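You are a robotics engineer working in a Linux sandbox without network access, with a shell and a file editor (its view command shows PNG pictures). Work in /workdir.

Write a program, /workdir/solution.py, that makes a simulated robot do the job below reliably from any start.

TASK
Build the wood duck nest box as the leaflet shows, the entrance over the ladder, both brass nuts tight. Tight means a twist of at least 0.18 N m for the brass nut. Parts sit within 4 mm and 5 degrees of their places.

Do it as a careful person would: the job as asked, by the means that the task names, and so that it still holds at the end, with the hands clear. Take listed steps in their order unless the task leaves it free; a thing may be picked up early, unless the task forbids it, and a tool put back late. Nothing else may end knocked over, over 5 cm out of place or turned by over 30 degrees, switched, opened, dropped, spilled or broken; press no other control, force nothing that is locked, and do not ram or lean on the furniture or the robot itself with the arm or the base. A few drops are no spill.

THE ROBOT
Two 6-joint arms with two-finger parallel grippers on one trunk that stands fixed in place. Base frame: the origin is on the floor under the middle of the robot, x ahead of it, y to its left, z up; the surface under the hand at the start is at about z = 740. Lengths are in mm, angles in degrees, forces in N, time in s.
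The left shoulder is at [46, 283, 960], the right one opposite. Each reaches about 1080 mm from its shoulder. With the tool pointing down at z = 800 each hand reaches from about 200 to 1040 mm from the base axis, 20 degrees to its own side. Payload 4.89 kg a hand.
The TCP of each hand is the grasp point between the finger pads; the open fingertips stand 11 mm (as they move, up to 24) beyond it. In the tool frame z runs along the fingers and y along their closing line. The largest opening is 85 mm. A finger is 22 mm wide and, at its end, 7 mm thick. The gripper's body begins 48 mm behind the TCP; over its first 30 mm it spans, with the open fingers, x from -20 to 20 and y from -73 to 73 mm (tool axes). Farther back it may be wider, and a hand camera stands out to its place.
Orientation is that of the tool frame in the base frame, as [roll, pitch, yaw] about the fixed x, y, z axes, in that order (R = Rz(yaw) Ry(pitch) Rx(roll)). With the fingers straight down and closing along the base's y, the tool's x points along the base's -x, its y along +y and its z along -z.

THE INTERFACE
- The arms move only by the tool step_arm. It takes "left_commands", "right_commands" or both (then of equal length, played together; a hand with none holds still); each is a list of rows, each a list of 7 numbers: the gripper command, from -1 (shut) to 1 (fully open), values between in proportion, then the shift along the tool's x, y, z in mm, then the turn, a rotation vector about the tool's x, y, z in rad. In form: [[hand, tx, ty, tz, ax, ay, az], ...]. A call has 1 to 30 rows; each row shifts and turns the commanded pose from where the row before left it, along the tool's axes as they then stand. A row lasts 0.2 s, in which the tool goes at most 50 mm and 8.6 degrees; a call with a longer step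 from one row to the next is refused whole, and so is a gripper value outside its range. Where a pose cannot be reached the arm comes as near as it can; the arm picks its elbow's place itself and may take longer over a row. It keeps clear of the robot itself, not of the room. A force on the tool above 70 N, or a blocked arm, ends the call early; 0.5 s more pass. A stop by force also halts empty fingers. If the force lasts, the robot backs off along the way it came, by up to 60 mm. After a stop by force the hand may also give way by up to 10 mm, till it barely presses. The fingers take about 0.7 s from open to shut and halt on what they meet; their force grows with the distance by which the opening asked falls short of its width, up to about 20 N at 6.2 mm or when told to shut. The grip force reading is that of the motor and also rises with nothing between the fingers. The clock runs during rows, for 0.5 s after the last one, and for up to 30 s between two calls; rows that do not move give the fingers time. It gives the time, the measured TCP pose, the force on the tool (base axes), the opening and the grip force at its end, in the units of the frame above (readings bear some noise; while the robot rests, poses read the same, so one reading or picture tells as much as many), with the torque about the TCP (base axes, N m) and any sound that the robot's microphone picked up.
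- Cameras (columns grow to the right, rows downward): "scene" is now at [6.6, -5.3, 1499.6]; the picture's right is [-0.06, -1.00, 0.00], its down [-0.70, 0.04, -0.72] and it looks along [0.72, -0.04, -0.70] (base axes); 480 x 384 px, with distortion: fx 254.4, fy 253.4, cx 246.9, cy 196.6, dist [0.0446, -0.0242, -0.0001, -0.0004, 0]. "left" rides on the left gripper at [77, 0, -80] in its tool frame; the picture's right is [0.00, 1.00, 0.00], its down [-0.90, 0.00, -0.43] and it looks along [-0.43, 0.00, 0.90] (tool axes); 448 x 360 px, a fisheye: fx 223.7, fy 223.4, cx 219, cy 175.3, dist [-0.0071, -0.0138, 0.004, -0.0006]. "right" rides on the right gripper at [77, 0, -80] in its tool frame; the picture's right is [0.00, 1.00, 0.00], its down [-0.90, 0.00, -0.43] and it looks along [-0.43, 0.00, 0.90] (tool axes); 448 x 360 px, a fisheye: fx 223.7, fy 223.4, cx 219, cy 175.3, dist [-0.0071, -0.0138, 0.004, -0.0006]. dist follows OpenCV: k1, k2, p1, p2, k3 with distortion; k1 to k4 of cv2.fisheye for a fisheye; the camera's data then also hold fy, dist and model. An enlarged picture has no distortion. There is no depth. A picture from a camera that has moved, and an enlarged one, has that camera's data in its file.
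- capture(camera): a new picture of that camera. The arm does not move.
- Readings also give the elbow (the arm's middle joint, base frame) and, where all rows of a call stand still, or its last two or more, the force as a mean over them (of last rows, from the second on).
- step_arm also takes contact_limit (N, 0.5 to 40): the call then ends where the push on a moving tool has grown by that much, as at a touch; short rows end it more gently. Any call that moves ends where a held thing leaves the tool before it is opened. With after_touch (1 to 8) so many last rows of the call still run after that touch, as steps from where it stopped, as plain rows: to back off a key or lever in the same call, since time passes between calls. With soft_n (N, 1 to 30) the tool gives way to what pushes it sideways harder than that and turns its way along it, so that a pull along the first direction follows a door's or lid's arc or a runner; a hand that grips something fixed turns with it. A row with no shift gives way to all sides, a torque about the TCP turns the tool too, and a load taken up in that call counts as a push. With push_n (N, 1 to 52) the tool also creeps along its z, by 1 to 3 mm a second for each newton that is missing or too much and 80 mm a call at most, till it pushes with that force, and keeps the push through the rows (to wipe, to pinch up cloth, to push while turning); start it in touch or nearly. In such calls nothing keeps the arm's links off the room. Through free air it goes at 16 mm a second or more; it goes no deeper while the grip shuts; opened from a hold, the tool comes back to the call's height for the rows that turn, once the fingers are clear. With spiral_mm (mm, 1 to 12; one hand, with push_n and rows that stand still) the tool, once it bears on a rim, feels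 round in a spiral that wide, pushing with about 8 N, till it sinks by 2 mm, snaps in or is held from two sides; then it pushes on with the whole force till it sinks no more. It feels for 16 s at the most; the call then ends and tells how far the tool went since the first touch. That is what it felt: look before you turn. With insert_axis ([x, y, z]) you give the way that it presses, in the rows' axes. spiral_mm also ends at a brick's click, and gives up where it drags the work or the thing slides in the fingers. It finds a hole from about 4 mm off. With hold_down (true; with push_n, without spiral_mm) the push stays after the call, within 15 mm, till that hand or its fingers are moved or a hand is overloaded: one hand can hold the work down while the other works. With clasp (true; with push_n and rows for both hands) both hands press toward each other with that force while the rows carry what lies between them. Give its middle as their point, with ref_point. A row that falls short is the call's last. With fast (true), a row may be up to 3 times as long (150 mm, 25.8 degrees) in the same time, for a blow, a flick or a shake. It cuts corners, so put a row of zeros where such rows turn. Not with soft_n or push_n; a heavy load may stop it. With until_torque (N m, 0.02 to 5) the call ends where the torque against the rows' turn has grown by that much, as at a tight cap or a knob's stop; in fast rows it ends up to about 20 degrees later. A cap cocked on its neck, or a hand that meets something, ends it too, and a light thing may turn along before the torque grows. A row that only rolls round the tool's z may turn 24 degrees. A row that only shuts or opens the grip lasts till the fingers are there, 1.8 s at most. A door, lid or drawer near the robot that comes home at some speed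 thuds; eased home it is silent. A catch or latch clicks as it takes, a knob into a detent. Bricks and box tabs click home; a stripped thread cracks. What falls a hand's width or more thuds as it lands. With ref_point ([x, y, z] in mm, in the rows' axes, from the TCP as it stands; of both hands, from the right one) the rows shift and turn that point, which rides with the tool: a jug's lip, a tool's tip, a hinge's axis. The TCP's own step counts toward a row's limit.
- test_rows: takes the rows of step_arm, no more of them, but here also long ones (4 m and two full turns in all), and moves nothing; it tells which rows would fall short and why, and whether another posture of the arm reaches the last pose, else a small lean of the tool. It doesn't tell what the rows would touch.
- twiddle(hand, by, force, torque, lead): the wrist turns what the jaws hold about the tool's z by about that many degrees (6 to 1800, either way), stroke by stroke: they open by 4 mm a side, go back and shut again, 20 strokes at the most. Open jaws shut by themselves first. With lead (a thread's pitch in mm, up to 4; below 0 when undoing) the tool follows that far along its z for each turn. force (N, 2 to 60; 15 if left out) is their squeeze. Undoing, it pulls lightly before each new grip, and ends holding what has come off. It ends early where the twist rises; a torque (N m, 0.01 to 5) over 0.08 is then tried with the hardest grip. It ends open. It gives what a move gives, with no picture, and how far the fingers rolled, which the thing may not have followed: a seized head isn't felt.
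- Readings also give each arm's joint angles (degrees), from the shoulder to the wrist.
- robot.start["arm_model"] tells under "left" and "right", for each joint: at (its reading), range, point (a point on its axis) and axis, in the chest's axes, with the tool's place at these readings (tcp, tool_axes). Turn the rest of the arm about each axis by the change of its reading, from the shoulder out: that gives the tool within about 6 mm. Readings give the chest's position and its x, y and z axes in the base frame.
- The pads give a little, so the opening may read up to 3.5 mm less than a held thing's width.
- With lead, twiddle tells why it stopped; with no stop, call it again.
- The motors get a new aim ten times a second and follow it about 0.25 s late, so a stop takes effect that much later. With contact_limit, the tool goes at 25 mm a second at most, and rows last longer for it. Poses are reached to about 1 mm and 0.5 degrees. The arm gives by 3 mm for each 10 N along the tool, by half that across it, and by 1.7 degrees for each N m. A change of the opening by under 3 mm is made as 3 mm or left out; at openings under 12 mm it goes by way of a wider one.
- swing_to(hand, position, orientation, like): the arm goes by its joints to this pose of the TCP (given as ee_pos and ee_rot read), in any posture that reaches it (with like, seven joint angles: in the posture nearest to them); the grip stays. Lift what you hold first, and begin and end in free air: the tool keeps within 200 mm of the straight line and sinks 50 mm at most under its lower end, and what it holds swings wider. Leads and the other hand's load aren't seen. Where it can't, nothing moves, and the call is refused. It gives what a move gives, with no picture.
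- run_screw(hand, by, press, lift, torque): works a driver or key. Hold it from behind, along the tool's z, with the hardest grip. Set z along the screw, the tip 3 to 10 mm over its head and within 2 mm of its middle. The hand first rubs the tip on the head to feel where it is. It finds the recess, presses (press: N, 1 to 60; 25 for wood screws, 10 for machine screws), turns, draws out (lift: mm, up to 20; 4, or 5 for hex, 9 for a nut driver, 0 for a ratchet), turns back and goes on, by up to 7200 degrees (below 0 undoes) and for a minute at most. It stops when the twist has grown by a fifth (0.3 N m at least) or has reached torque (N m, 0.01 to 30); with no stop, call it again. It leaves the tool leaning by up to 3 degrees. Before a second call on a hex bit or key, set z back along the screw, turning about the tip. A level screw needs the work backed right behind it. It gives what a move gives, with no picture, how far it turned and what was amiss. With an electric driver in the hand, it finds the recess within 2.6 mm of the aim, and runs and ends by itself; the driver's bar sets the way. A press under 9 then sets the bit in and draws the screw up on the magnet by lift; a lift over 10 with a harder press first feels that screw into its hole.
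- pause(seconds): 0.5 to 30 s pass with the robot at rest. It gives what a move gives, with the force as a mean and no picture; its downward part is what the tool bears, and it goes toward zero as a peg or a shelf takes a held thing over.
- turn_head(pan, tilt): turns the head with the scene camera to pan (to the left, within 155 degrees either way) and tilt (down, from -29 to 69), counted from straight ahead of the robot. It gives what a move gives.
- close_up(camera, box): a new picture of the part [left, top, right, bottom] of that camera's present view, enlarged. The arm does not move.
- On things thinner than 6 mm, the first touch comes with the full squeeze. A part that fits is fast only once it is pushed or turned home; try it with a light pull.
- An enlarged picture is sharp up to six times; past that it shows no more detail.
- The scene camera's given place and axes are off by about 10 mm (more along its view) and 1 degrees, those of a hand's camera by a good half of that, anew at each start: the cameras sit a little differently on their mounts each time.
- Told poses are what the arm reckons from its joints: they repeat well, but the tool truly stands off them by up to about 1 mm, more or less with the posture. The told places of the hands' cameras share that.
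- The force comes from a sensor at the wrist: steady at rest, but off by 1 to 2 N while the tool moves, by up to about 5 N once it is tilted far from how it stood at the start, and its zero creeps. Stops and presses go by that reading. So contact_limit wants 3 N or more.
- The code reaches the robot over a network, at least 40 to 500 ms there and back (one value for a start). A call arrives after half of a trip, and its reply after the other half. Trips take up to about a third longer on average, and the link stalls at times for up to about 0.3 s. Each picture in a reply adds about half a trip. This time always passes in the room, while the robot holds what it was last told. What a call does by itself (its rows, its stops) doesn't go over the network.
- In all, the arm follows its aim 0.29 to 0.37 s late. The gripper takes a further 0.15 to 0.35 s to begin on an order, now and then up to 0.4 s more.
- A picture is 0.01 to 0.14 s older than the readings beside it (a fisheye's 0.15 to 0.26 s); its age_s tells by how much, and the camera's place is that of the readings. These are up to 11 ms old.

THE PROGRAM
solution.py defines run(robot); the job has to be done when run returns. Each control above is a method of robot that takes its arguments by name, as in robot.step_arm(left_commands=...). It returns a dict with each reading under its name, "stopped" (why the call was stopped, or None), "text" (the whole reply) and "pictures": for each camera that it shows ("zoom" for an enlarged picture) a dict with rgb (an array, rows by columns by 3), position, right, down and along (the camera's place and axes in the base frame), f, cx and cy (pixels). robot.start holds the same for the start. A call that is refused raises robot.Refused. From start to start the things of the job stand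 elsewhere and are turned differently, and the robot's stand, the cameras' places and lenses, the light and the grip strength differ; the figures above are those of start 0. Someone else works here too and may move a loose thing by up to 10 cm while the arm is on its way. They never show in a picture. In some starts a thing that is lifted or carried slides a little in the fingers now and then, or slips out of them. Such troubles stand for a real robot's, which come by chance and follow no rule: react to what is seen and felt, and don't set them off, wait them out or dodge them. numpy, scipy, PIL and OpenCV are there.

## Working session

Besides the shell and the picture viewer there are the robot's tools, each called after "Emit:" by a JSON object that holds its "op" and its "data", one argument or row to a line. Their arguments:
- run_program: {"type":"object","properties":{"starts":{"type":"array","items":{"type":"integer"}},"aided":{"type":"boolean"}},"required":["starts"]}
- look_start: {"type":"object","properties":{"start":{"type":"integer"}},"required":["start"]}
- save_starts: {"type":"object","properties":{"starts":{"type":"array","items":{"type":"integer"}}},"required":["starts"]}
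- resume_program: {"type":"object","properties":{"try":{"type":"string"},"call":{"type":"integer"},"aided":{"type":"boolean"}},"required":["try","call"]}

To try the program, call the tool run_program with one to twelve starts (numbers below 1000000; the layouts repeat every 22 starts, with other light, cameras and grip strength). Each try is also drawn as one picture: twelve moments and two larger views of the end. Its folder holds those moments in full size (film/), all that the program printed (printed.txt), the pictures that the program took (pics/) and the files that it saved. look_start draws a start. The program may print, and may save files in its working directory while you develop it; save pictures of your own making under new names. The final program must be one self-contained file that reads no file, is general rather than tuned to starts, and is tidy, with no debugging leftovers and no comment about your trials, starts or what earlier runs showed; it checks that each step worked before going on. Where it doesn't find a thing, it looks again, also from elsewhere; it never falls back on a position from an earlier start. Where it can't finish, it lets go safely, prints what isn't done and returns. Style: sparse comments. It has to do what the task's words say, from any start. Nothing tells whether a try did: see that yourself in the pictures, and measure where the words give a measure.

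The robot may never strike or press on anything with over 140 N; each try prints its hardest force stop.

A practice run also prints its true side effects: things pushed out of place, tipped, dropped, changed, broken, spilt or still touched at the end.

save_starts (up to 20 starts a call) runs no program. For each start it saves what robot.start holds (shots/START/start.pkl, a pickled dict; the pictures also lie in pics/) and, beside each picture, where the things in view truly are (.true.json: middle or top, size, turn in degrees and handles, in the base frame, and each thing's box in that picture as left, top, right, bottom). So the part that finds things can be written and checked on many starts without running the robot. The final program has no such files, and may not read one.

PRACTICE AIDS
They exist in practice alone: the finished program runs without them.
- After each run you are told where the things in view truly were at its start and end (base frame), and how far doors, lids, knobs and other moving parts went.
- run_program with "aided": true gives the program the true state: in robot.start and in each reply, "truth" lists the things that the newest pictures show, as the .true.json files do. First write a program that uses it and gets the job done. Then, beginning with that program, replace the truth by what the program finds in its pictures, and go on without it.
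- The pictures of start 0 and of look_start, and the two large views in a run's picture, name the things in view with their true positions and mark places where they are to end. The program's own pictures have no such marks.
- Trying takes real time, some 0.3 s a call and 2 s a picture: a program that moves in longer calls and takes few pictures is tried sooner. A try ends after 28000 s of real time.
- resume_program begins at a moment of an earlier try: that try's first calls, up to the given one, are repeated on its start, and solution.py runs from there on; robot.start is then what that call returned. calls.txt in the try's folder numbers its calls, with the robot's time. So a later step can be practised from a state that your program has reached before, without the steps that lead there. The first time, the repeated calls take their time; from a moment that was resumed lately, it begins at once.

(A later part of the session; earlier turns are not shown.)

View /workdir/dev/v/ends.png

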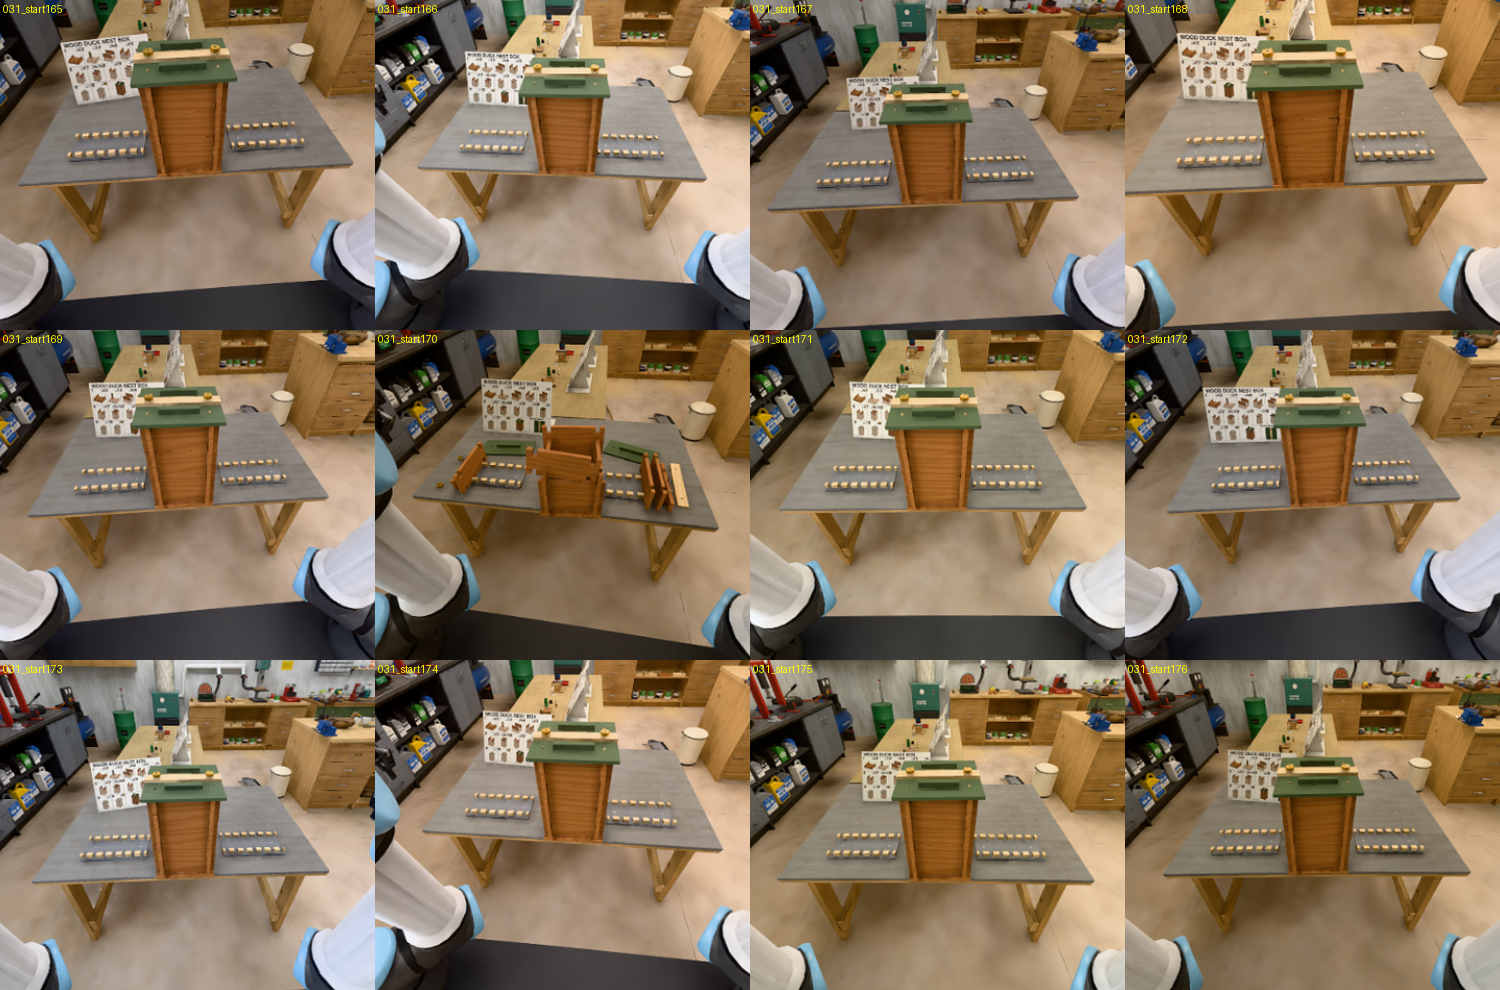

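View /workdir/runs/031_start170/film.png

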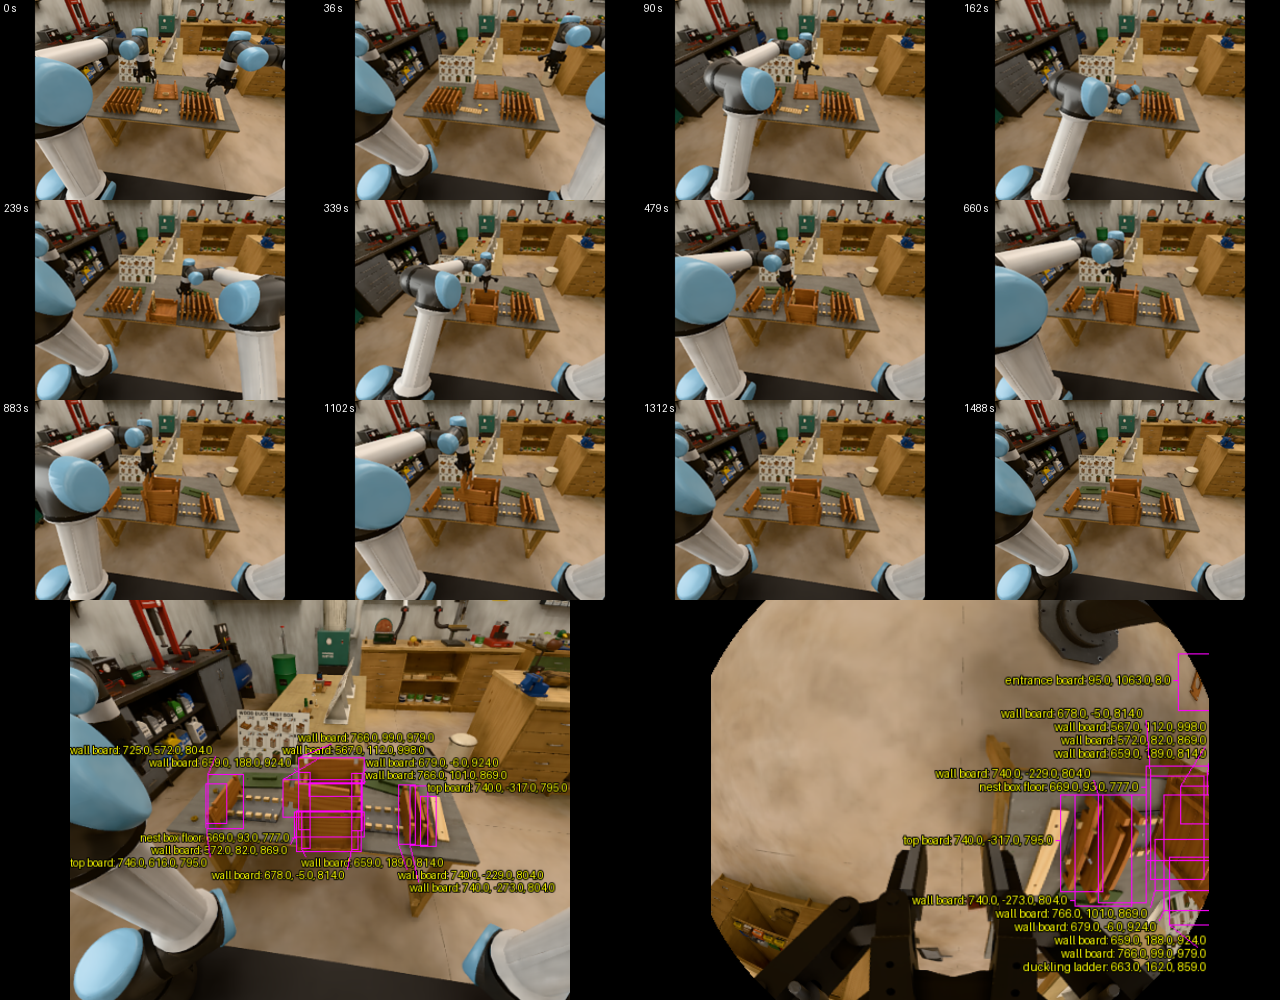

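```bash
cd /workdir; cmp solution.py final_v2.py && echo same; wc solution.py; cat runs/031_start170/printed.txt; wc -l runs/031_start170/calls.txt; ls runs/031_start170
```

```text
same
  2127  13159 103822 solution.py
the left hand missed the nut: trying again
the wall board is not seen in its place: trying again
the wall board slipped out of the left hand: trying again
the wall board does not go home: trying again
the wall board is not seen in its place: trying again
the entrance board does not go home: trying again
the entrance board does not go home: trying again
the entrance board does not go home: trying again
the entrance board does not go home: trying again
the entrance board slipped out of the left hand: trying again
the entrance board is out of reach: trying again
Stopped: the entrance board was not found. Not done: front wall 3, back wall 3, a side wall 3, a side wall 3, the left top board, the right top board, a roof half, a roof half, the batten, the right nut, the left nut.
498 runs/031_start170/calls.txt
calls.txt
film
film.png
pics
printed.txt
solution.py
```

```bash
cd /workdir; cat src/i_job.py
```

```text
# ---------------------------------------------------------------- the job

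TIGHT = 0.3  # N m
LEAD_IN = 5.0  # height over the batten at which a nut meets the thread


def either_way(place):
    return [place, place @ rot("z", 180)]


class Job(Bench):
    """The box's axes are the floor's: the ladder and the entrance are on its +y side."""

    def __init__(self, robot):
        super().__init__(robot)
        self.box, self.nearer, self.nuts, self.studs = None, None, {}, {}

    def steps(self):
        yield "finding the parts", self.begin
        yield "the ladder", self.ladder
        yield "bringing the floor within reach", lambda: self.slide(self.site())
        yield "standing the ladder upright", self.plumb
        yield "bringing the roof within reach", self.gather
        for layer in range(3):
            for hand in ("left", "right"):
                name = "front" if hand == "left" else "back"
                yield f"{name} wall {layer + 1}", functools.partial(self.wall, hand, layer)
            for hand in ("right", "left"):
                yield f"a side wall {layer + 1}", functools.partial(self.side_wall, hand, layer)
        for hand in HANDS:
            yield f"the {hand} top board", functools.partial(self.top_board, hand)
        for side in (1, -1):
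            yield "a roof half", functools.partial(self.roof, side)
        yield "the batten", self.batten
        for hand in ("right", "left"):
            yield f"the {hand} nut", functools.partial(self.nut, hand)

    # -- making room

    def begin(self):
        self.survey()
        self.box, = self.parts(FLOOR)
        self.nearer = HANDS[int(self.lane[1, 3] < 0)]
        self.nuts = dict(zip(HANDS, sorted(self.parts(NUT), key=lambda nut: -nut.pose[1, 3])))

    def put_aside(self, hand):
        """Takes a nut out of the lane, to lie beyond the rack on the side of the arm that will screw it on."""
        nut, y = self.nuts[hand], self.lane[1, 3]
        stud = apply(self.site(), (0, SIDE[hand] * WALL, 0))

        def plan():
            for side in np.copysign(1, stud[1]) * np.array([1, -1]):
                bounds = sorted(y + side * d for d in (520, 640))
                spots = self.free_spots(nut, NUT.half, (self.area[0] + 50, 900, *bounds), [yaw_of(nut.pose)], 8)[:4]
                goals = np.reshape([spot @ rot("z", turn) for spot in spots for turn in (0, 60, -60)], (-1, 4, 4))
                chosen = self.plan(nut, NUT_GRIPS, goals) or self.plan(nut, BOSS_GRIPS, goals @ OVERTURNED)
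                if chosen:
                    return chosen
            return None

        def attempt():
            if abs(nut.pose[1, 3] - y) < 250:
                chosen = self.with_room(plan) or self.bring_near(nut, plan)
                self.take(nut, chosen)
                self.set_down(chosen.hand, chosen.goal)

        try:
            self.persist(nut, attempt)
        except Unseen as why:
            print(f"{why}: it may show once the racks are empty")
            self.things.remove(nut)
        except GiveUp as why:
            print(f"{why}: it stays where it lies for now")

    def with_room(self, plan):
        """Gives the plan, or None; where there is none, first slides the floor to where there is one."""
        chosen, start = plan(), self.box.pose
        if chosen:
            return chosen
        poses = [self.lane @ flat(x, y, 0, yaw) for x in (120, 160, 200, 240) for y in (0, -30, 30)
                 for yaw in (0, 90, -90, 180)]
        for pose in sorted(poses, key=lambda p: np.dot(apart(start, p), (1, 2))):
            self.box.pose = pose
            chosen = plan()
            self.box.pose = start
            if chosen and self.slideway(pose) is not None:
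                self.slide(pose)
                return plan()
        return None

    def slideway(self, goal):
        """Poses by which the floor can slide to the goal, or None."""
        start = self.box.pose
        turn = wrap(yaw_of(goal) - yaw_of(start))
        yaws = yaw_of(start) + np.linspace(0, turn, 2 + int(abs(turn) / 6))
        spots = apply(self.lane, grid((-80, 330, -100, 101), 0, 10))
        poses = np.array([rot("z", yaw) for yaw in yaws]) + np.zeros(spots.shape[:2] + (1, 1, 1))
        poses[..., :3, 3] = spots[:, :, None]
        obstacles = self.obstacles([self.box, self.table])
        free = np.array([Boxes.of(solid(125, 125, 0, 74), row.reshape(-1, 4, 4)).distance(obstacles) for row in poses])
        free = free.reshape(poses.shape[:3])
        cells, poses, free = np.argwhere(free > 3), poses[free > 3], free[free > 3]
        tree = cKDTree(cells)
        graph = tree.sparse_distance_matrix(tree, 1.8, output_type="coo_matrix")
        graph.data *= 1 + (14 / free[graph.col]) ** 2
        first, last = (int((np.linalg.norm(poses[:, :2, 3] - M[:2, 3], axis=1) + 15 * np.abs(cells[:, 2] - k)).argmin())
                       for M, k in ((start, 0), (goal, len(yaws) - 1)))
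        nodes = shortest(graph, first, last)
        if nodes is None or apart(poses[first], start)[0] > 25 or apart(poses[last], goal)[0] > 25:
            return None
        way = np.c_[poses[nodes, :3, 3], yaws[cells[nodes, 2]]]
        way = np.r_[[[*start[:3, 3], yaws[0]]], way, [[*goal[:3, 3], yaws[-1]]]]
        for _ in range(3):
            way[1:-1] = (way[:-2] + way[1:-1] + way[2:]) / 3
        return np.array([flat(*pose) for pose in way])

    def haul(self, path):
        """The grip that takes the floor furthest along the path, and the poses that it covers."""
        own, obstacles = Boxes.of(self.box.shape, np.eye(4)), self.obstacles([self.box, self.table])
        options, opening = [], FLOOR_GRIPS.opening
        for hand in HANDS:
            costs = FLOOR_GRIPS.costs + self.access(hand, path[0] @ FLOOR_GRIPS.poses, HOVER, opening, obstacles)
            for grip, cost in zip(FLOOR_GRIPS.poses[costs < np.inf], costs[costs < np.inf]):
                tools = path @ grip
                room = np.minimum(*(self.arms[hand].joints(shift(z=z) @ tools)[1] for z in (0, HOVER)))
                options.append((np.r_[room > 5, False].argmin() - 1.5 * cost, hand, grip, cost, room))
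        best, merit = None, -np.inf
        for hope, hand, grip, cost, room in sorted(options, key=lambda option: -option[0]):
            if hope <= merit:
                break
            bulk = self.bulk(hand, path @ grip, opening)
            clear = (room > 5) & (bulk.distance(obstacles) > 8) & (bulk.within(path).distance(own) > 6)
            count = np.r_[clear, False].argmin()
            if count > 1 and count - 1.5 * cost > merit:
                best, merit = Plan(hand, FLOOR_GRIPS, grip, path[:count]), count - 1.5 * cost
        return best

    def slide(self, goal):
        def attempt():
            path = self.slideway(goal)
            plan = None if path is None else self.haul(path)
            if plan is None:
                raise Failed("the floor can't be slid into place")
            self.take(self.box, plan)
            stopped = self.play(plan.hand, paced(plan.goal @ self.held[plan.hand][1], 14, 4), rest=1)
            self.put_down(plan.hand)
            if stopped:
                raise Missing("the floor was held up")
            self.confirm(plan.hand, self.box)

        for _ in range(8):
            distance, angle = apart(self.box.pose, goal)
            if distance < 7 and angle < 3:
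                return
            self.persist(self.box, attempt)
        raise Failed("the floor does not follow the hand")

    def site(self):
        y = self.lane[1, 3]
        return flat(self.area[0] + 115, y - np.clip(0.4 * y, 0, 36), TABLE, 0)

    def bring_near(self, body, plan):
        """Gives the plan; where there is none, first lays or stands the body where there is one."""
        for turn in range(6):
            chosen = plan()
            if chosen:
                return chosen
            standing = functools.partial(self.relay, body, either_side_up(body.kind), plan)
            relay = standing()
            if not relay and body.kind.colour in ("cedar", "brass"):
                relay = self.relay(body, tipped(body.kind), standing)
            if not relay and body.kind is NUT and turn == 0:
                relay = self.relay(body, [OVERTURNED], lambda: True)
            if relay:
                self.take(body, relay)
                self.set_down(relay.hand, relay.goal)
            else:
                self.draw(body)
        raise Failed(f"the {body.name} can't be brought to its place")

    def relay(self, body, attitudes, plan):
        """A way to put the body down at a place from which the plan works, or None."""
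        start, goals, tried = body.pose, self.places(body, attitudes), set()
        if body.kind is NUT and not self.parts(ROOF):
            goals += [self.box.pose @ flat(-105, 0, RIDGE + 12, yaw) for yaw in range(0, 360, 60)]
        options = [option for grips in HOLDS[body.name] for option in self.plans(body, grips, goals, margin=1)]
        for _, relay in sorted(options, key=lambda option: option[0] + apart(option[1].goal, self.lane)[0] / 150):
            spot = (*relay.goal[:2, 3].round(), round(yaw_of(relay.goal)) % (body.kind.period or 1))
            if spot in tried or len(tried) >= 60:
                continue
            tried.add(spot)
            body.pose = relay.goal
            body.face_up()
            works, body.pose = plan(), start
            ends = raised(start @ relay.grip, HOVER), shift(z=35) @ relay.goal @ relay.grip
            if works and self.route(relay.hand, *ends, relay.grips.width, (body, relay.grip), self.obstacles([body])):
                return relay
        return None

    def ease(self, body, obstacles):
        """The cost of getting hold of the body, or at least of pressing on it."""
        costs = [grips.costs + self.access(hand, body.pose @ grips.poses, HOVER, grips.opening, obstacles)
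                 for hand in HANDS for grips in HOLDS[body.name] + [presses(body)]]
        return np.concatenate(costs).min(initial=np.inf)

    def gather(self):
        """Draws out the parts that the finished box would put out of reach."""
        boards = [board for rack in self.racks.values() for board in rack.boards]
        tower = Boxes.of(solid(125, 125, 0, RIDGE + STUD), self.box.pose)

        def attempt(body):
            for _ in range(3):
                later = Boxes.join([self.obstacles([body, self.table] + boards), tower])
                if self.ease(body, later) < np.inf or self.ease(body, self.obstacles([body, self.table])) == np.inf:
                    return
                self.draw(body, later)

        for part in self.parts(ROOF) + self.parts(BATTEN):
            self.persist(part, functools.partial(attempt, part))

    def draw(self, body, later=None):
        """Presses on a flat part and draws it to where it is easier to get at, now or among the later obstacles."""
        obstacles, touches, best = self.obstacles([body, self.table]), presses(body), (np.inf,)
        tools = body.pose @ touches.poses
        first = {hand: touches.costs + self.access(hand, tools, 30, touches.opening, obstacles) for hand in HANDS}
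        for x, y in itertools.product(range(0, -161, -40), range(-200, 201, 50)):
            way = between(np.eye(4), shift(x, y), 8)
            free = Boxes.of(body.shape, way @ body.pose).distance(obstacles)
            if math.hypot(x, y) < 30 or free.min() < min(free[0] - 0.5, 12) or free[-1] < 12:
                continue
            after = min(self.ease(body.at(way[-1] @ body.pose), later or obstacles), 40) + (math.hypot(x, y) + x) / 80
            for hand in HANDS:
                total = after + first[hand] + np.max(
                    [self.access(hand, M @ tools, 30, touches.opening, obstacles) for M in way[2::2]], axis=0)
                if total.min(initial=np.inf) < best[0]:
                    best = total.min(), hand, touches.poses[total.argmin()], way[-1]
        if best[0] == np.inf:
            raise Blocked(f"the {body.name} is out of reach")
        _, hand, touch, move = best
        self.call_up(hand)
        self.go(hand, shift(z=30) @ body.pose @ touch, touches.opening)
        self.confirm(hand, body)
        self.line(hand, shift(z=-6) @ body.pose @ touch, 10, contact_limit=5)
        self.press(hand, 8)
        self.line(hand, move @ self.tool(hand), 6, push_n=8, insert_axis=self.downward(hand))
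        body.pose = move @ body.pose
        self.line(hand, shift(z=30) @ self.tool(hand), 20)
        self.line(hand, shift(z=30) @ body.pose @ touch, 20, rest=1)
        self.confirm(hand, body)

    # -- building

    def downward(self, hand):
        return [float(v) for v in -self.tool(hand)[2, :3]]

    def press(self, hand, force, **options):
        return self.play(hand, [self.tool(hand)], rest=3, push_n=force, insert_axis=self.downward(hand), **options)

    def sight(self, view):
        """Where the box shows in the view; its known place follows while it is bare, or if it has been moved."""
        others = [b for b in self.things if b is not self.box]

        def fitted(start, extent=0):
            shown = self.box.at(self.box.pose @ start)
            if extent:
                sweep(view, shown, others, x=steps(extent, 3), y=steps(extent, 3), yaw=steps(3, 3))
            return *fit([view], {shown: [2, 2, 0, 0, 0, 0.7]}, others, reach=4)[shown], shown.pose

        share, count, pose = found = fitted(np.eye(4))
        if share < 0.6 and count > 150:
            elsewhere = [fitted(shift(x, y), 36) for x in (-70, 0, 70) for y in (-70, 0, 70)]
            better = [option for option in elsewhere if option[0] > max(0.6, share + 0.15) and option[1] > 150]
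            share, count, pose = max(better, key=lambda option: (option[0] - 0.45) * option[1], default=found)
        moved = np.dot(apart(pose, self.box.pose), (1, 2)) > 4.5
        if share > 0.6 and count > 150 and moved or share > 0.5 and self.box.shape is FLOOR.shape:
            self.box.pose = pose
        return pose if (share > 0.45 or count < 150) and apart(pose, self.box.pose)[0] < 3 else self.box.pose

    def seat(self, hand, goal, entry, spiral):
        """Lowers the held part from the height where it enters; tells whether it went home."""
        body, grip = self.held[hand]
        self.line(hand, shift(z=entry + 6) @ goal @ grip, 10, rest=1)
        self.line(hand, shift(z=-5) @ goal @ grip, 10, contact_limit=6)
        home = goal[2, 3] + min(6, entry / 2)
        if body.pose[2, 3] > home:
            self.press(hand, 8, spiral_mm=spiral)
        elif body.pose[2, 3] > goal[2, 3] + 2.5:
            self.press(hand, 8)
        if body.pose[2, 3] > home:
            return False
        body.pose = shift(z=goal[2, 3] - body.pose[2, 3]) @ body.pose
        self.held[hand] = body, inv(body.pose) @ self.tool(hand)
        return True

    def fit_in(self, hand, place, entry, lift, aside):
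        """Carries the held part beside its place, measures both and lowers it home."""
        body = self.held[hand][0]
        for trust, spiral in ((1 if body.kind is NUT else 0.5, 4), (1, 6), (0, 8), (0.5, 10)):
            known, over = self.box.pose, shift(*aside) @ self.box.pose @ place
            self.go(hand, over @ self.held[hand][1], by=[raised(self.tool(hand), lift)])
            shown = self.sight(self.measure(hand))
            goal = between(self.box.pose, shown, [trust])[0] @ place
            if apart(known, self.box.pose)[0] < 12 and self.seat(hand, goal, entry, spiral):
                return
            lift = max(over[2, 3] - body.pose[2, 3], 0)
        raise Failed(f"the {body.name} does not go home")

    def offset(self, body, places):
        """The place that the body sits in and how it lies off it (box axes), or None."""
        pose = inv(self.box.pose) @ body.pose
        place = min(places, key=lambda p: apart(p, pose)[1])
        middle = apply(place, body.centre)
        off = pose @ inv(place)
        moved = apply(off, middle) - middle
        if np.linalg.norm(moved / (5, 5, 3.5)) > (2 if body.kind is LADDER else 1) or apart(place, pose)[1] > 5:
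            return None
        return place, shift(*middle) @ flat(*moved[:2], 0, yaw_of(off)) @ shift(*-middle)

    def install(self, body, places, entry, lift=HOVER, aside=(0, 0)):
        """Makes the body part of the box, in one of the places (box axes); gives how it lies off that."""
        def plan():
            carry = [self.box.pose @ p for p in places], lift, max(entry + 15, HOVER)
            chosen = self.plan(body, HOLDS[body.name][0], *carry)
            return self.plan(body, RUNG_GRIPS, *carry) if body.kind is LADDER and not chosen else chosen

        def attempt():
            if self.offset(body, places):
                return
            chosen = (self.with_room(plan) if body.kind is LADDER else None) or self.bring_near(body, plan)
            hand, place = chosen.hand, inv(self.box.pose) @ chosen.goal
            self.take(body, chosen)
            self.fit_in(hand, place, entry, lift, (*aside, entry + 15))
            self.release(hand)
            view = self.look(hand, WHOLE)
            for spread, reach in (([1.5, 1.5, 0.7, 0.5, 0.3, 0.5], 4), (adrift(body), 8)):
                if fit([view], {body: spread}, self.things, reach)[body][0] > 0.55 and self.offset(body, places):
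                    return
            raise Missing(f"the {body.name} is not seen in its place")

        self.persist(body, attempt)
        place, off = self.offset(body, places)
        self.things.remove(body)
        self.box.shape += body.shape.at(place if body.kind is LADDER else off @ place)
        return off

    def ladder(self):
        for hand in sorted(HANDS, key=lambda h: abs(self.nuts[h].pose[1, 3] - self.lane[1, 3])):
            self.put_aside(hand)
        self.install(self.parts(LADDER)[0], [place @ ON_END for place in either_way(FOOT)], 25)

    def plumb(self):
        """The ladder can come to rest leaning in its socket; a pinch across its top rights it."""
        plan = self.plan(self.box, PLUMB_GRIPS, [self.box.pose])
        if plan is None:
            raise Failed("the ladder's top is out of reach")
        hand, self.ajar[plan.hand] = plan.hand, PLUMB_GRIPS.opening
        self.call_up(hand)
        self.go(hand, shift(z=HOVER) @ self.box.pose @ plan.grip, PLUMB_GRIPS.opening)
        for _ in range(6):
            view, floor = self.look(hand, WHOLE), Body.of(FLOOR, self.box.pose)
            ladder = Body("ladder", STANDING, floor.pose @ FOOT)
            sweep(view, ladder, [floor], roll=steps(5, 0.5))
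            found = fit([view], {ladder: [1, 1, 0, 2, 0.3, 0.5], floor: [2, 2, 0, 0, 0, 1]}, reach=3)
            if found[floor][0] > 0.6:
                self.box.pose = between(self.box.pose, floor.pose, [0.5])[0]
            middle = apply(inv(floor.pose @ FOOT) @ ladder.pose, 100 * UP)
            if found[ladder][0] > 0.5 and abs(middle[1]) < 2.2:
                return
            if not self.line(hand, floor.pose @ plan.grip, 10, rest=1, contact_limit=4):
                self.grip(hand, 0)
                self.grip(hand, PLUMB_GRIPS.width + 4)
            self.release(hand)
        raise Failed("the ladder does not stand upright")

    def next_board(self, hand, kind, place, lift, aside):
        """Installs a board from that hand's rack; one that has fallen among the others may have to wait."""
        racks = self.racks[hand].boards + self.racks[HANDS[hand == "left"]].boards
        boards = [board for board in racks if board in self.things and board.kind is kind]
        for board in boards:
            try:
                return self.install(board, either_way(place), 55, lift, aside)
            except GiveUp as why:
                if board.level or board is boards[-1]:
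                    raise
                print(f"{why}: another one goes first")

    def wall(self, hand, layer):
        kind = ENTRANCE if (hand, layer) == ("left", 2) else BOARD
        place = shift(0, SIDE[hand] * WALL, PLATE + layer * HEIGHT)
        self.next_board(hand, kind, place, HEIGHT + 15, (0, 18 * SIDE[hand]))

    def side_wall(self, hand, layer):
        place = flat(WALL if hand == self.nearer else -WALL, 0, PLATE + (layer + 0.5) * HEIGHT, 90)
        self.next_board(hand, BOARD, place, HEIGHT + 15, (-18, 0))

    def top_board(self, hand):
        place = shift(0, SIDE[hand] * WALL, PLATE + 3 * HEIGHT)
        off = self.next_board(hand, TOP_BOARD, place, 70, (0, 18 * SIDE[hand]))
        self.studs[hand] = (off @ place)[:2, 3]

    def onto_pegs(self, body, place, entry, aside=(0, 0)):
        """Installs a part where the top boards truly stand, and learns from it where their studs are."""
        front, back = self.studs["left"], self.studs["right"]
        crown = flat(*(front + back) / 2, 0, math.degrees(math.atan2(back[0] - front[0], front[1] - back[1])))
        off = self.install(body, either_way(crown @ place), entry, HOVER, aside)
        for hand in HANDS:
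            self.studs[hand] = (self.studs[hand] + (off @ crown @ shift(y=SIDE[hand] * WALL))[:2, 3]) / 2

    def roof(self, side):
        half = max(self.parts(ROOF), key=lambda roof: SIDE[self.nearer] * roof.pose[1, 3])
        self.onto_pegs(half, flat(side * DOWEL, 0, RIDGE, 90), 18, (10 * side, 0))

    def batten(self):
        self.onto_pegs(self.parts(BATTEN)[0], flat(0, 0, RIDGE + 12, 90), 25)

    def nut(self, side):
        nut, thread = self.nuts[side], shift(*self.studs[side], RIDGE + 24 + LEAD_IN)
        if nut not in self.things:
            self.things.append(self.search(nut, nut.pose))

        def plan():
            goals = [self.box.pose @ thread @ rot("z", yaw) for yaw in range(0, 360, 60)]
            return self.plan(nut, UPRIGHT_GRIPS, goals, drop=16)

        def attempt():
            chosen = self.bring_near(nut, plan)
            hand, place, tool = chosen.hand, inv(self.box.pose) @ chosen.goal, chosen.goal @ chosen.grip
            inward = unit((self.arms[hand].base - tool[:3, 3]) * (1, 1, 0))
            self.take(nut, chosen)
            self.fit_in(hand, place, 8, HOVER, 8 * inward - 26 * tool[:3, 0] + 20 * UP)
            self.tighten(hand, chosen.grip)

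        self.persist(nut, attempt)
        nut.pose = self.box.pose @ shift(z=-LEAD_IN) @ thread

    def tighten(self, hand, grip):
        """Takes a fresh grip on the nut that sits on its stud, and runs it down."""
        nut, self.held[hand] = self.held[hand][0], None
        self.grip(hand, self.ajar[hand])
        self.line(hand, levelled(nut.pose, nut.pose[2, 3]) @ grip, 10, rest=1, contact_limit=4)
        turned, tight = 0, False
        for _ in range(6):
            tight = "torque asked" in str(self.call("twiddle", hand=hand, by=1800, lead=1, torque=TIGHT))
            turned += self.state.get("fingers rolled", 0)
            if tight or self.gap(hand) < 10:
                break
        cocked = tight and turned < 720
        if cocked:
            self.call("twiddle", hand=hand, by=-turned - 180, lead=-1)
        self.release(hand, shift(z=22) @ self.tool(hand))
        if cocked or not tight:
            raise Missing("the nut did not run down its thread")

    def clear_hands(self):
        for hand in HANDS:
            with contextlib.suppress(Failed):
                if self.held[hand]:
                    self.put_down(hand)
            with contextlib.suppress(Failed):
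                if self.held[hand]:
                    self.line(hand, shift(z=TABLE - self.tool(hand)[2, 3]) @ self.tool(hand), 10, contact_limit=4)
                    self.release(hand)
            with contextlib.suppress(Failed):
                self.park(hand)


def run(robot):
    job = Job(robot)
    to_do = list(job.steps())
    try:
        while to_do:
            to_do[0][1]()
            to_do.pop(0)
    except Exception as why:
        print(f"Stopped: {why}. Not done: {', '.join(name for name, _ in to_do)}.")
    else:
        print("The nest box is built and both nuts are tight.")
    job.clear_hands()
```

```bash
cd /workdir; cat src/h_bench.py
```

```text
# ---------------------------------------------------------------- the workbench

class Missing(Failed):
    """The part is not where it was seen."""


class Blocked(Failed):
    """The hands can't get at the part."""


class GiveUp(Failed):
    """Trying again is of no use."""


class Unseen(GiveUp):
    """The part shows nowhere."""


class Bench(Rig):
    """Finds, picks up and puts down the things on the table."""

    def __init__(self, robot):
        super().__init__(robot)
        self.lane, self.racks, self.ajar = None, {}, {}

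    def parts(self, kind):
        return [b for b in self.things if b.kind is kind]

    def park(self, hand):
        home = shift(480, 620 * SIDE[hand], 1130) @ DOWN
        if apart(self.tool(hand), home)[0] > 10:
            self.go(hand, home)

    def call_up(self, hand):
        self.park(HANDS[hand == "left"])

    # -- looking round

    def survey(self):
        self.things = [Body("kit", solid(400, 900, 0, 170), shift(950, 0, TABLE))]
        for hand in HANDS:
            self.park(hand)
        scene = self.look("scene")
        racks = Body("racks", together(full_rack(s).at(shift(y=s * RACK_SIDE)) for s in (1, -1)), shift(740, 0, TABLE))
        sweep(scene, racks, x=steps(120, 4), y=steps(260, 4), yaw=steps(1.5, 1.5))
        sweep(scene, racks, x=steps(48, 4), y=steps(48, 4), z=steps(32, 8), yaw=steps(3, 1))
        fit([scene], {racks: [10, 10, 10, 1, 1, 1]})
        self.lane = shift(*racks.pose[:2, 3], TABLE)
        views = []
        for hand in HANDS:
            views += self.survey_rack(hand)
        racks.pose = self.lane = shift(*np.mean([self.racks[h].pose[:3, 3] for h in HANDS], axis=0))
        x, y = self.lane[:2, 3]
        zooms = [self.look_at("scene", apply(self.lane, rectangle(250, 230, 40).edges[:, 0] + (60, side, 0)))
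                 for side in (0, 400, -400)]
        if calibrate(zooms, racks, [0.3, 0.3, 0, 0, 0, 0]):
            views += zooms
        learn_grey(zooms, (x - 140, x + 460, y - 600, y + 600))
        hand = HANDS[int(y < 0)]
        self.go(hand, flat(x - 10, y, 1100, -90 * SIDE[hand]) @ DOWN)
        views.append(self.look(hand, WIDE))
        self.things = [b for h in HANDS for b in [self.racks[h]] + self.racks[h].boards]
        self.area = x - 180, x + 510, y - 660, y + 660
        self.locate(views, FLOOR, ROOF, ROOF, BATTEN, LADDER)
        self.area = find_table([scene], (x - 340, x + 760, y - 850, y + 850), self.things)
        leaflet = find_leaflet([scene], (x + 160, x + 700, *self.area[2:]), self.things)
        self.things += [leaflet] if leaflet else []
        self.locate(views, NUT, NUT)

    def locate(self, views, *kinds):
        hand_views = [view for view in views if view.camera.name in HANDS]
        for kind in kinds:
            body = find(views, self.area, kind, self.things) or find(hand_views, self.area, kind, self.things)
            self.things.append(body or self.search(Body.of(kind, self.lane), self.lane))

    def survey_rack(self, hand):
        """Measures a rack with that hand's camera, and the camera's mount with it."""
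        side, views = SIDE[hand], []
        stations = ((-40, 260, 390, -90, 0, 0), (20, 335, 310, 0, 10, 10), (-20, 470, 390, 85, 0, 0))
        for back in (0, 45):
            for x, y, z, yaw, tilt, margin in stations:
                self.go(hand, self.lane @ flat(x - back, side * y, z + back, side * yaw) @ rot("y", tilt) @ DOWN)
                views.append(self.look(hand, [99 + margin, 20, 339 - margin, 220]))
            rack = self.racks[hand] = Body("rack", full_rack(side), self.lane @ shift(y=side * RACK_SIDE))
            if calibrate(views, rack, [20, 20, 0, 0, 0, 1]):
                break
        else:
            raise Failed(f"the {hand} rack was not found")
        self.park(hand)
        x, y = self.lane[:2, 3]
        learn_grey(views, (x - 140, x + 460, y - 600, y + 600))
        kinds = [ENTRANCE if hand == "left" else BOARD] + [BOARD] * 5 + [TOP_BOARD]
        rack.shape, rack.boards = RACK, [Body.of(kind, rack.pose @ slot(side, k)) for k, kind in enumerate(kinds)]
        return views

    def viewpoint(self, spot, used):
        """A hand and a pose from which its camera sees the spot, away from the places used; or None."""
        ray = unit(CAMERA[:3, :3] @ (0, -0.3, 1))
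        turns = [rot("z", yaw) @ rot("y", tilt) @ DOWN for yaw in range(0, 360, 30) for tilt in (0, 15, 35, -20, -45)]
        tools = np.array([shift(*spot) @ turn @ shift(*(-CAMERA[:3, 3] - away * ray))
                          for turn in turns for away in (380, 290)])
        eyes = (tools @ CAMERA)[:, :3, 3]
        worse = (sum((np.linalg.norm(eyes - eye, axis=1) < 150) * 10.0 for eye in used) - eyes[:, 2] / 50
                 + (first_hit(eyes, spot - eyes, self.things) < 0.75) * 12.0)
        costs = {hand: self.access(hand, tools, 0, 85, self.obstacles(), 25) + worse for hand in HANDS}
        hand = min(HANDS, key=lambda h: costs[h].min() + (apart(self.tool(h), shift(*spot))[0]) / 300)
        return (hand, tools[costs[hand].argmin()]) if np.isfinite(costs[hand].min()) else None

    def look_round(self, spot, used, closely=False):
        views = []
        for _ in range(3):
            chosen = self.viewpoint(spot, used)
            if chosen:
                hand, pose = chosen
                used.append((pose @ CAMERA)[:3, 3])
                with contextlib.suppress(Failed):
                    self.call_up(hand)
                    self.go(hand, pose)
                    views.append(self.look_at(hand, spot + 35 * FRAME) if closely else self.look(hand, WIDE))
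        return views

    def search(self, body, around):
        """Looks for the body in one place after another, beginning where it is expected."""
        others = [b for b in self.things if b is not body]
        near, _, right, left = self.area
        spots = [(x, y) for x in (near + 150, near + 430) for y in np.linspace(right + 150, left - 150, 4)]
        spots.sort(key=lambda spot: np.linalg.norm(spot - around[:2, 3]))
        used = []
        for x, y in [around[:2, 3]] * 2 + spots:
            ground = 2000 - min(first_hit(np.array([x, y, 2000]), -UP[None], others)[0], 2000 - TABLE)
            spot = np.array([x, y, ground + 20])
            views = self.look_round(spot, used)
            if views:
                follow(views, others)
            found = views and seek(views, body, others, self.area, spot)
            if found and body.kind is NUT:
                spot = apply(body.pose, body.centre)
                views = self.look_round(spot, [], closely=True)
                found = views and seek(views, body, others, self.area, spot, closely=True)
            if found:
                return body
        raise Unseen(f"the {body.name} was not found")

    # -- choosing a grip

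    def access(self, hand, tools, rise, gap, obstacles, margin=2.5):
        """The cost of working at these tool poses and rising from them; inf where the arm can't."""
        way = np.array([raised(tools, z) for z in np.linspace(0, rise, 1 + math.ceil(rise / 30))]
                       + [tools @ shift(z=-min(rise, HOVER))])
        room = self.arms[hand].joints(way)[1].min(0)
        cost, ok = np.full(len(tools), np.inf), (room > 5) & (tools[:, 2, 2] < -0.25)
        if ok.any():
            free = self.clearance(hand, way[:, ok].reshape(-1, 4, 4), gap, obstacles).reshape(len(way), -1).min(0)
            bulk, fingers = self.bulk(hand, tools[ok], gap), len(fingers_shape(gap).poses)
            height = (bulk.centre - bulk.extent())[..., 2] - TABLE
            free = np.minimum(free, height[:, :-fingers].min(1) - 5) * (height.min(1) > 0)
            cost[ok] = np.where(free > margin, 12 / room[ok] + 12 / np.maximum(free, 1), np.inf)
        for pose in self.shunned:
            near = np.linalg.norm(way[..., :3, 3] - pose[:3, 3], axis=-1).min(0) < 30
            cost += 8 * (near & ((tools[:, :3, :3] * pose[:3, :3]).sum((1, 2)) > 2.9))
        return cost + 2.5 * (1 + tools[:, 2, 2]) + 12 * np.maximum(tools[:, 2, 2] + 0.7, 0)

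    def plans(self, body, grips, goals, lift=HOVER, drop=HOVER, margin=2.5):
        """For each goal that the body can be carried to, the cost and the best plan."""
        obstacles, goals, best = self.obstacles([body, self.table]), np.reshape(goals, (-1, 4, 4)), {}
        for hand in HANDS:
            costs = grips.costs + self.access(hand, body.pose @ grips.poses, lift, grips.opening, obstacles, margin)
            pairs = np.argwhere((goals[:, 2, :3] @ grips.poses[:, :3, 2].T < -0.25) & (costs < np.inf))
            ends, holds = np.random.default_rng(0).permutation(pairs)[:9000].T
            totals = costs[holds] + self.access(hand, goals[ends] @ grips.poses[holds], drop, grips.opening, obstacles)
            for cost, end, hold in zip(totals, ends, holds):
                if cost < best.get(end, [np.inf])[0]:
                    best[end] = cost, Plan(hand, grips, grips.poses[hold], goals[end])
        return list(best.values())

    def plan(self, body, grips, goals, lift=HOVER, drop=HOVER):
        """The best way to carry the body to one of the goals, or None."""
        return min(self.plans(body, grips, goals, lift, drop), key=lambda option: option[0], default=(0, None))[1]

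    def free_spots(self, body, half, area, yaws, cell):
        """Poses on the table at which such an outline lies well clear of all but the body, the roomiest first."""
        near, far, right, left = self.area
        poses = np.array([flat(*p, yaw) for p in grid(area, TABLE, cell).reshape(-1, 3) for yaw in yaws])
        room = Boxes.of(solid(*np.add(half, 12), 0, 100), poses)
        low, high = (room.centre - room.extent())[:, 0], (room.centre + room.extent())[:, 0]
        free = np.min([room.distance(self.obstacles([body, self.table])), low[:, 0] - near, far - high[:, 0],
                       low[:, 1] - right, left - high[:, 1]], axis=0)
        return [poses[k] for k in np.argsort(-free.round(-1), kind="stable") if free[k] > 3]

    def places(self, body, attitudes):
        """Free places on the near part of the table for the body in these attitudes, with its turns."""
        half = np.abs(apply(attitudes[0], body.shape.edges)).max((0, 1))[:2]
        near, _, right, left = self.area
        area = near + 80, 1000, right + 80, left - 60
        spots = self.free_spots(body, half, area, range(0, body.kind.period or 30, 30), 40)
        return [spot @ rot("z", turn) @ attitude for spot in spots[::len(spots) // 150 + 1]
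                for turn in range(0, 360, body.kind.period or 90) for attitude in attitudes]

    # -- handling

    def confirm(self, hand, body):
        """Measures the body from where the hand stands; a nut on its rim may have rolled."""
        view = self.look_at(hand, apply(body.pose, body.shape.edges.reshape(-1, 3)))
        spread = [3, 3, 0, 0, 0, 1.5 * (body.kind is not NUT)] if body.level else adrift(body, 1)
        others, found = [b for b in self.things if b is not body], []
        for roll in steps(12, 3) if body.kind is NUT and abs(body.pose[2, 2]) < 0.3 else [0]:
            trial = body.at(body.pose @ shift(roll))
            found.append((*fit([view], {trial: spread}, others, reach=4)[trial], trial.pose))
        share, count, pose = max(found, key=lambda option: option[0])
        if share < (0.36 if body.kind is FLOOR else 0.55) or count < 12:
            raise Missing(f"the {body.name} is not where it was")
        body.pose = pose

    def take(self, body, plan):
        hand, grips = plan.hand, plan.grips
        hover = inv(body.pose) @ raised(body.pose @ plan.grip, HOVER)
        way = Boxes.of(fingers_shape(grips.opening), between(hover, plan.grip, 18))
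        room = way.distance(Boxes.of(body.shape, np.eye(4)))
        if room[0] < (grips.opening - grips.width) / 2 + 1 or room.min() < room[-1] - 0.5:
            hover = plan.grip @ shift(z=-HOVER)
        self.call_up(hand)
        self.go(hand, body.pose @ hover, grips.opening)
        self.confirm(hand, body)
        target = body.pose @ plan.grip
        self.line(hand, body.pose @ between(hover, plan.grip, [0.4])[0], 15)
        self.line(hand, target, 10, rest=1, contact_limit=6)
        if self.tool(hand)[2, 3] > target[2, 3] + 3 or abs(self.grip(hand, 0) - grips.width + 1) > 3.5:
            self.shunned.append(target)
            self.grip(hand, grips.opening)
            self.line(hand, body.pose @ hover)
            raise Missing(f"the {hand} hand missed the {body.name}")
        grip = inv(body.pose) @ self.tool(hand)
        grip[:3, 3] += grip[:3, 1] * ((plan.grip[:3, 3] - grip[:3, 3]) @ grip[:3, 1])
        self.held[hand], self.ajar[hand] = (body, grip), grips.opening

    def measure(self, hand):
        """Measures how the part lies in the fingers, where it may have slid or turned; gives the view."""
        (body, grip), view, tool = self.held[hand], self.look(hand, WHOLE), self.tool(hand)
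        others, merit = [b for b in self.things if b is not body], 0.3
        held = Body(body.name, body.shape.at(inv(grip)), tool)
        slid = dict(x=steps(14, 2), z=steps(18, 2), pitch=steps(12, 2))
        swung = dict(roll=steps(14, 2), pitch=steps(36, 3), yaw=steps(14, 2))
        for ranges in ({}, slid, swung):
            held.pose = tool
            if ranges:
                sweep(view, held, others, **ranges)
            share = fit([view], {held: [2, 0.7, 2, 0.6, 2, 0.6]}, others, reach=4)[held][0]
            if share > merit:
                body.pose, merit = held.pose @ inv(grip), share + 0.08
            if share > (0.6 if body.kind is NUT else 0.75):
                break
        self.held[hand] = body, inv(body.pose) @ tool
        return view

    def release(self, hand, away=None):
        self.held[hand] = None
        self.grip(hand, self.ajar[hand])
        self.line(hand, self.tool(hand) @ shift(z=-HOVER) if away is None else away, 20, rest=1)

    def set_down(self, hand, goal):
        """Stands or lays the held part at the goal."""
        body = self.held[hand][0]
        unsure = body.kind.colour == "cedar"
        self.line(hand, raised(self.tool(hand), HOVER), 15, rest=1)
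        if unsure:
            self.measure(hand)
        self.go(hand, shift(z=35) @ goal @ self.held[hand][1])
        if unsure:
            self.measure(hand)
            self.line(hand, shift(z=15) @ goal @ self.held[hand][1], 10, rest=1)
        self.line(hand, shift(z=-2) @ goal @ self.held[hand][1], 10, contact_limit=4)
        self.release(hand, raised(self.tool(hand), HOVER))
        body.pose = goal
        body.face_up()
        self.confirm(hand, body)

    def put_down(self, hand):
        """Gets rid of what the hand holds, on a free place of the table."""
        body, grip = self.held[hand]
        if body.kind is FLOOR:
            body.pose = levelled(body.pose, TABLE)
            return self.release(hand)
        goals = np.array(self.places(body, either_side_up(body.kind))).reshape(-1, 4, 4)
        costs = self.access(hand, goals @ grip, HOVER, self.ajar[hand], self.obstacles([body, self.table]))
        if not np.isfinite(costs).any():
            raise Failed(f"there is no room to put the {body.name} down")
        return self.set_down(hand, goals[costs.argmin()])

    def persist(self, body, action):
        """Does the action; after a mishap frees the hands, finds the body anew and begins again."""
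        self.shunned, tries = [], 16
        while tries > 0:
            rest, mishap = body.pose, None
            try:
                for hand in HANDS:
                    if self.held[hand]:
                        self.put_down(hand)
                return action()
            except GiveUp:
                raise
            except Failed as trouble:
                print(f"{trouble}: trying again")
                mishap, tries = trouble, tries - (4 if isinstance(trouble, Blocked) else 1)
            if not any(self.held.values()):
                around, body.pose = body.pose, rest if isinstance(mishap, Lost) else body.pose
                self.search(body, around)
        raise GiveUp(f"the {body.name} could not be handled")
```

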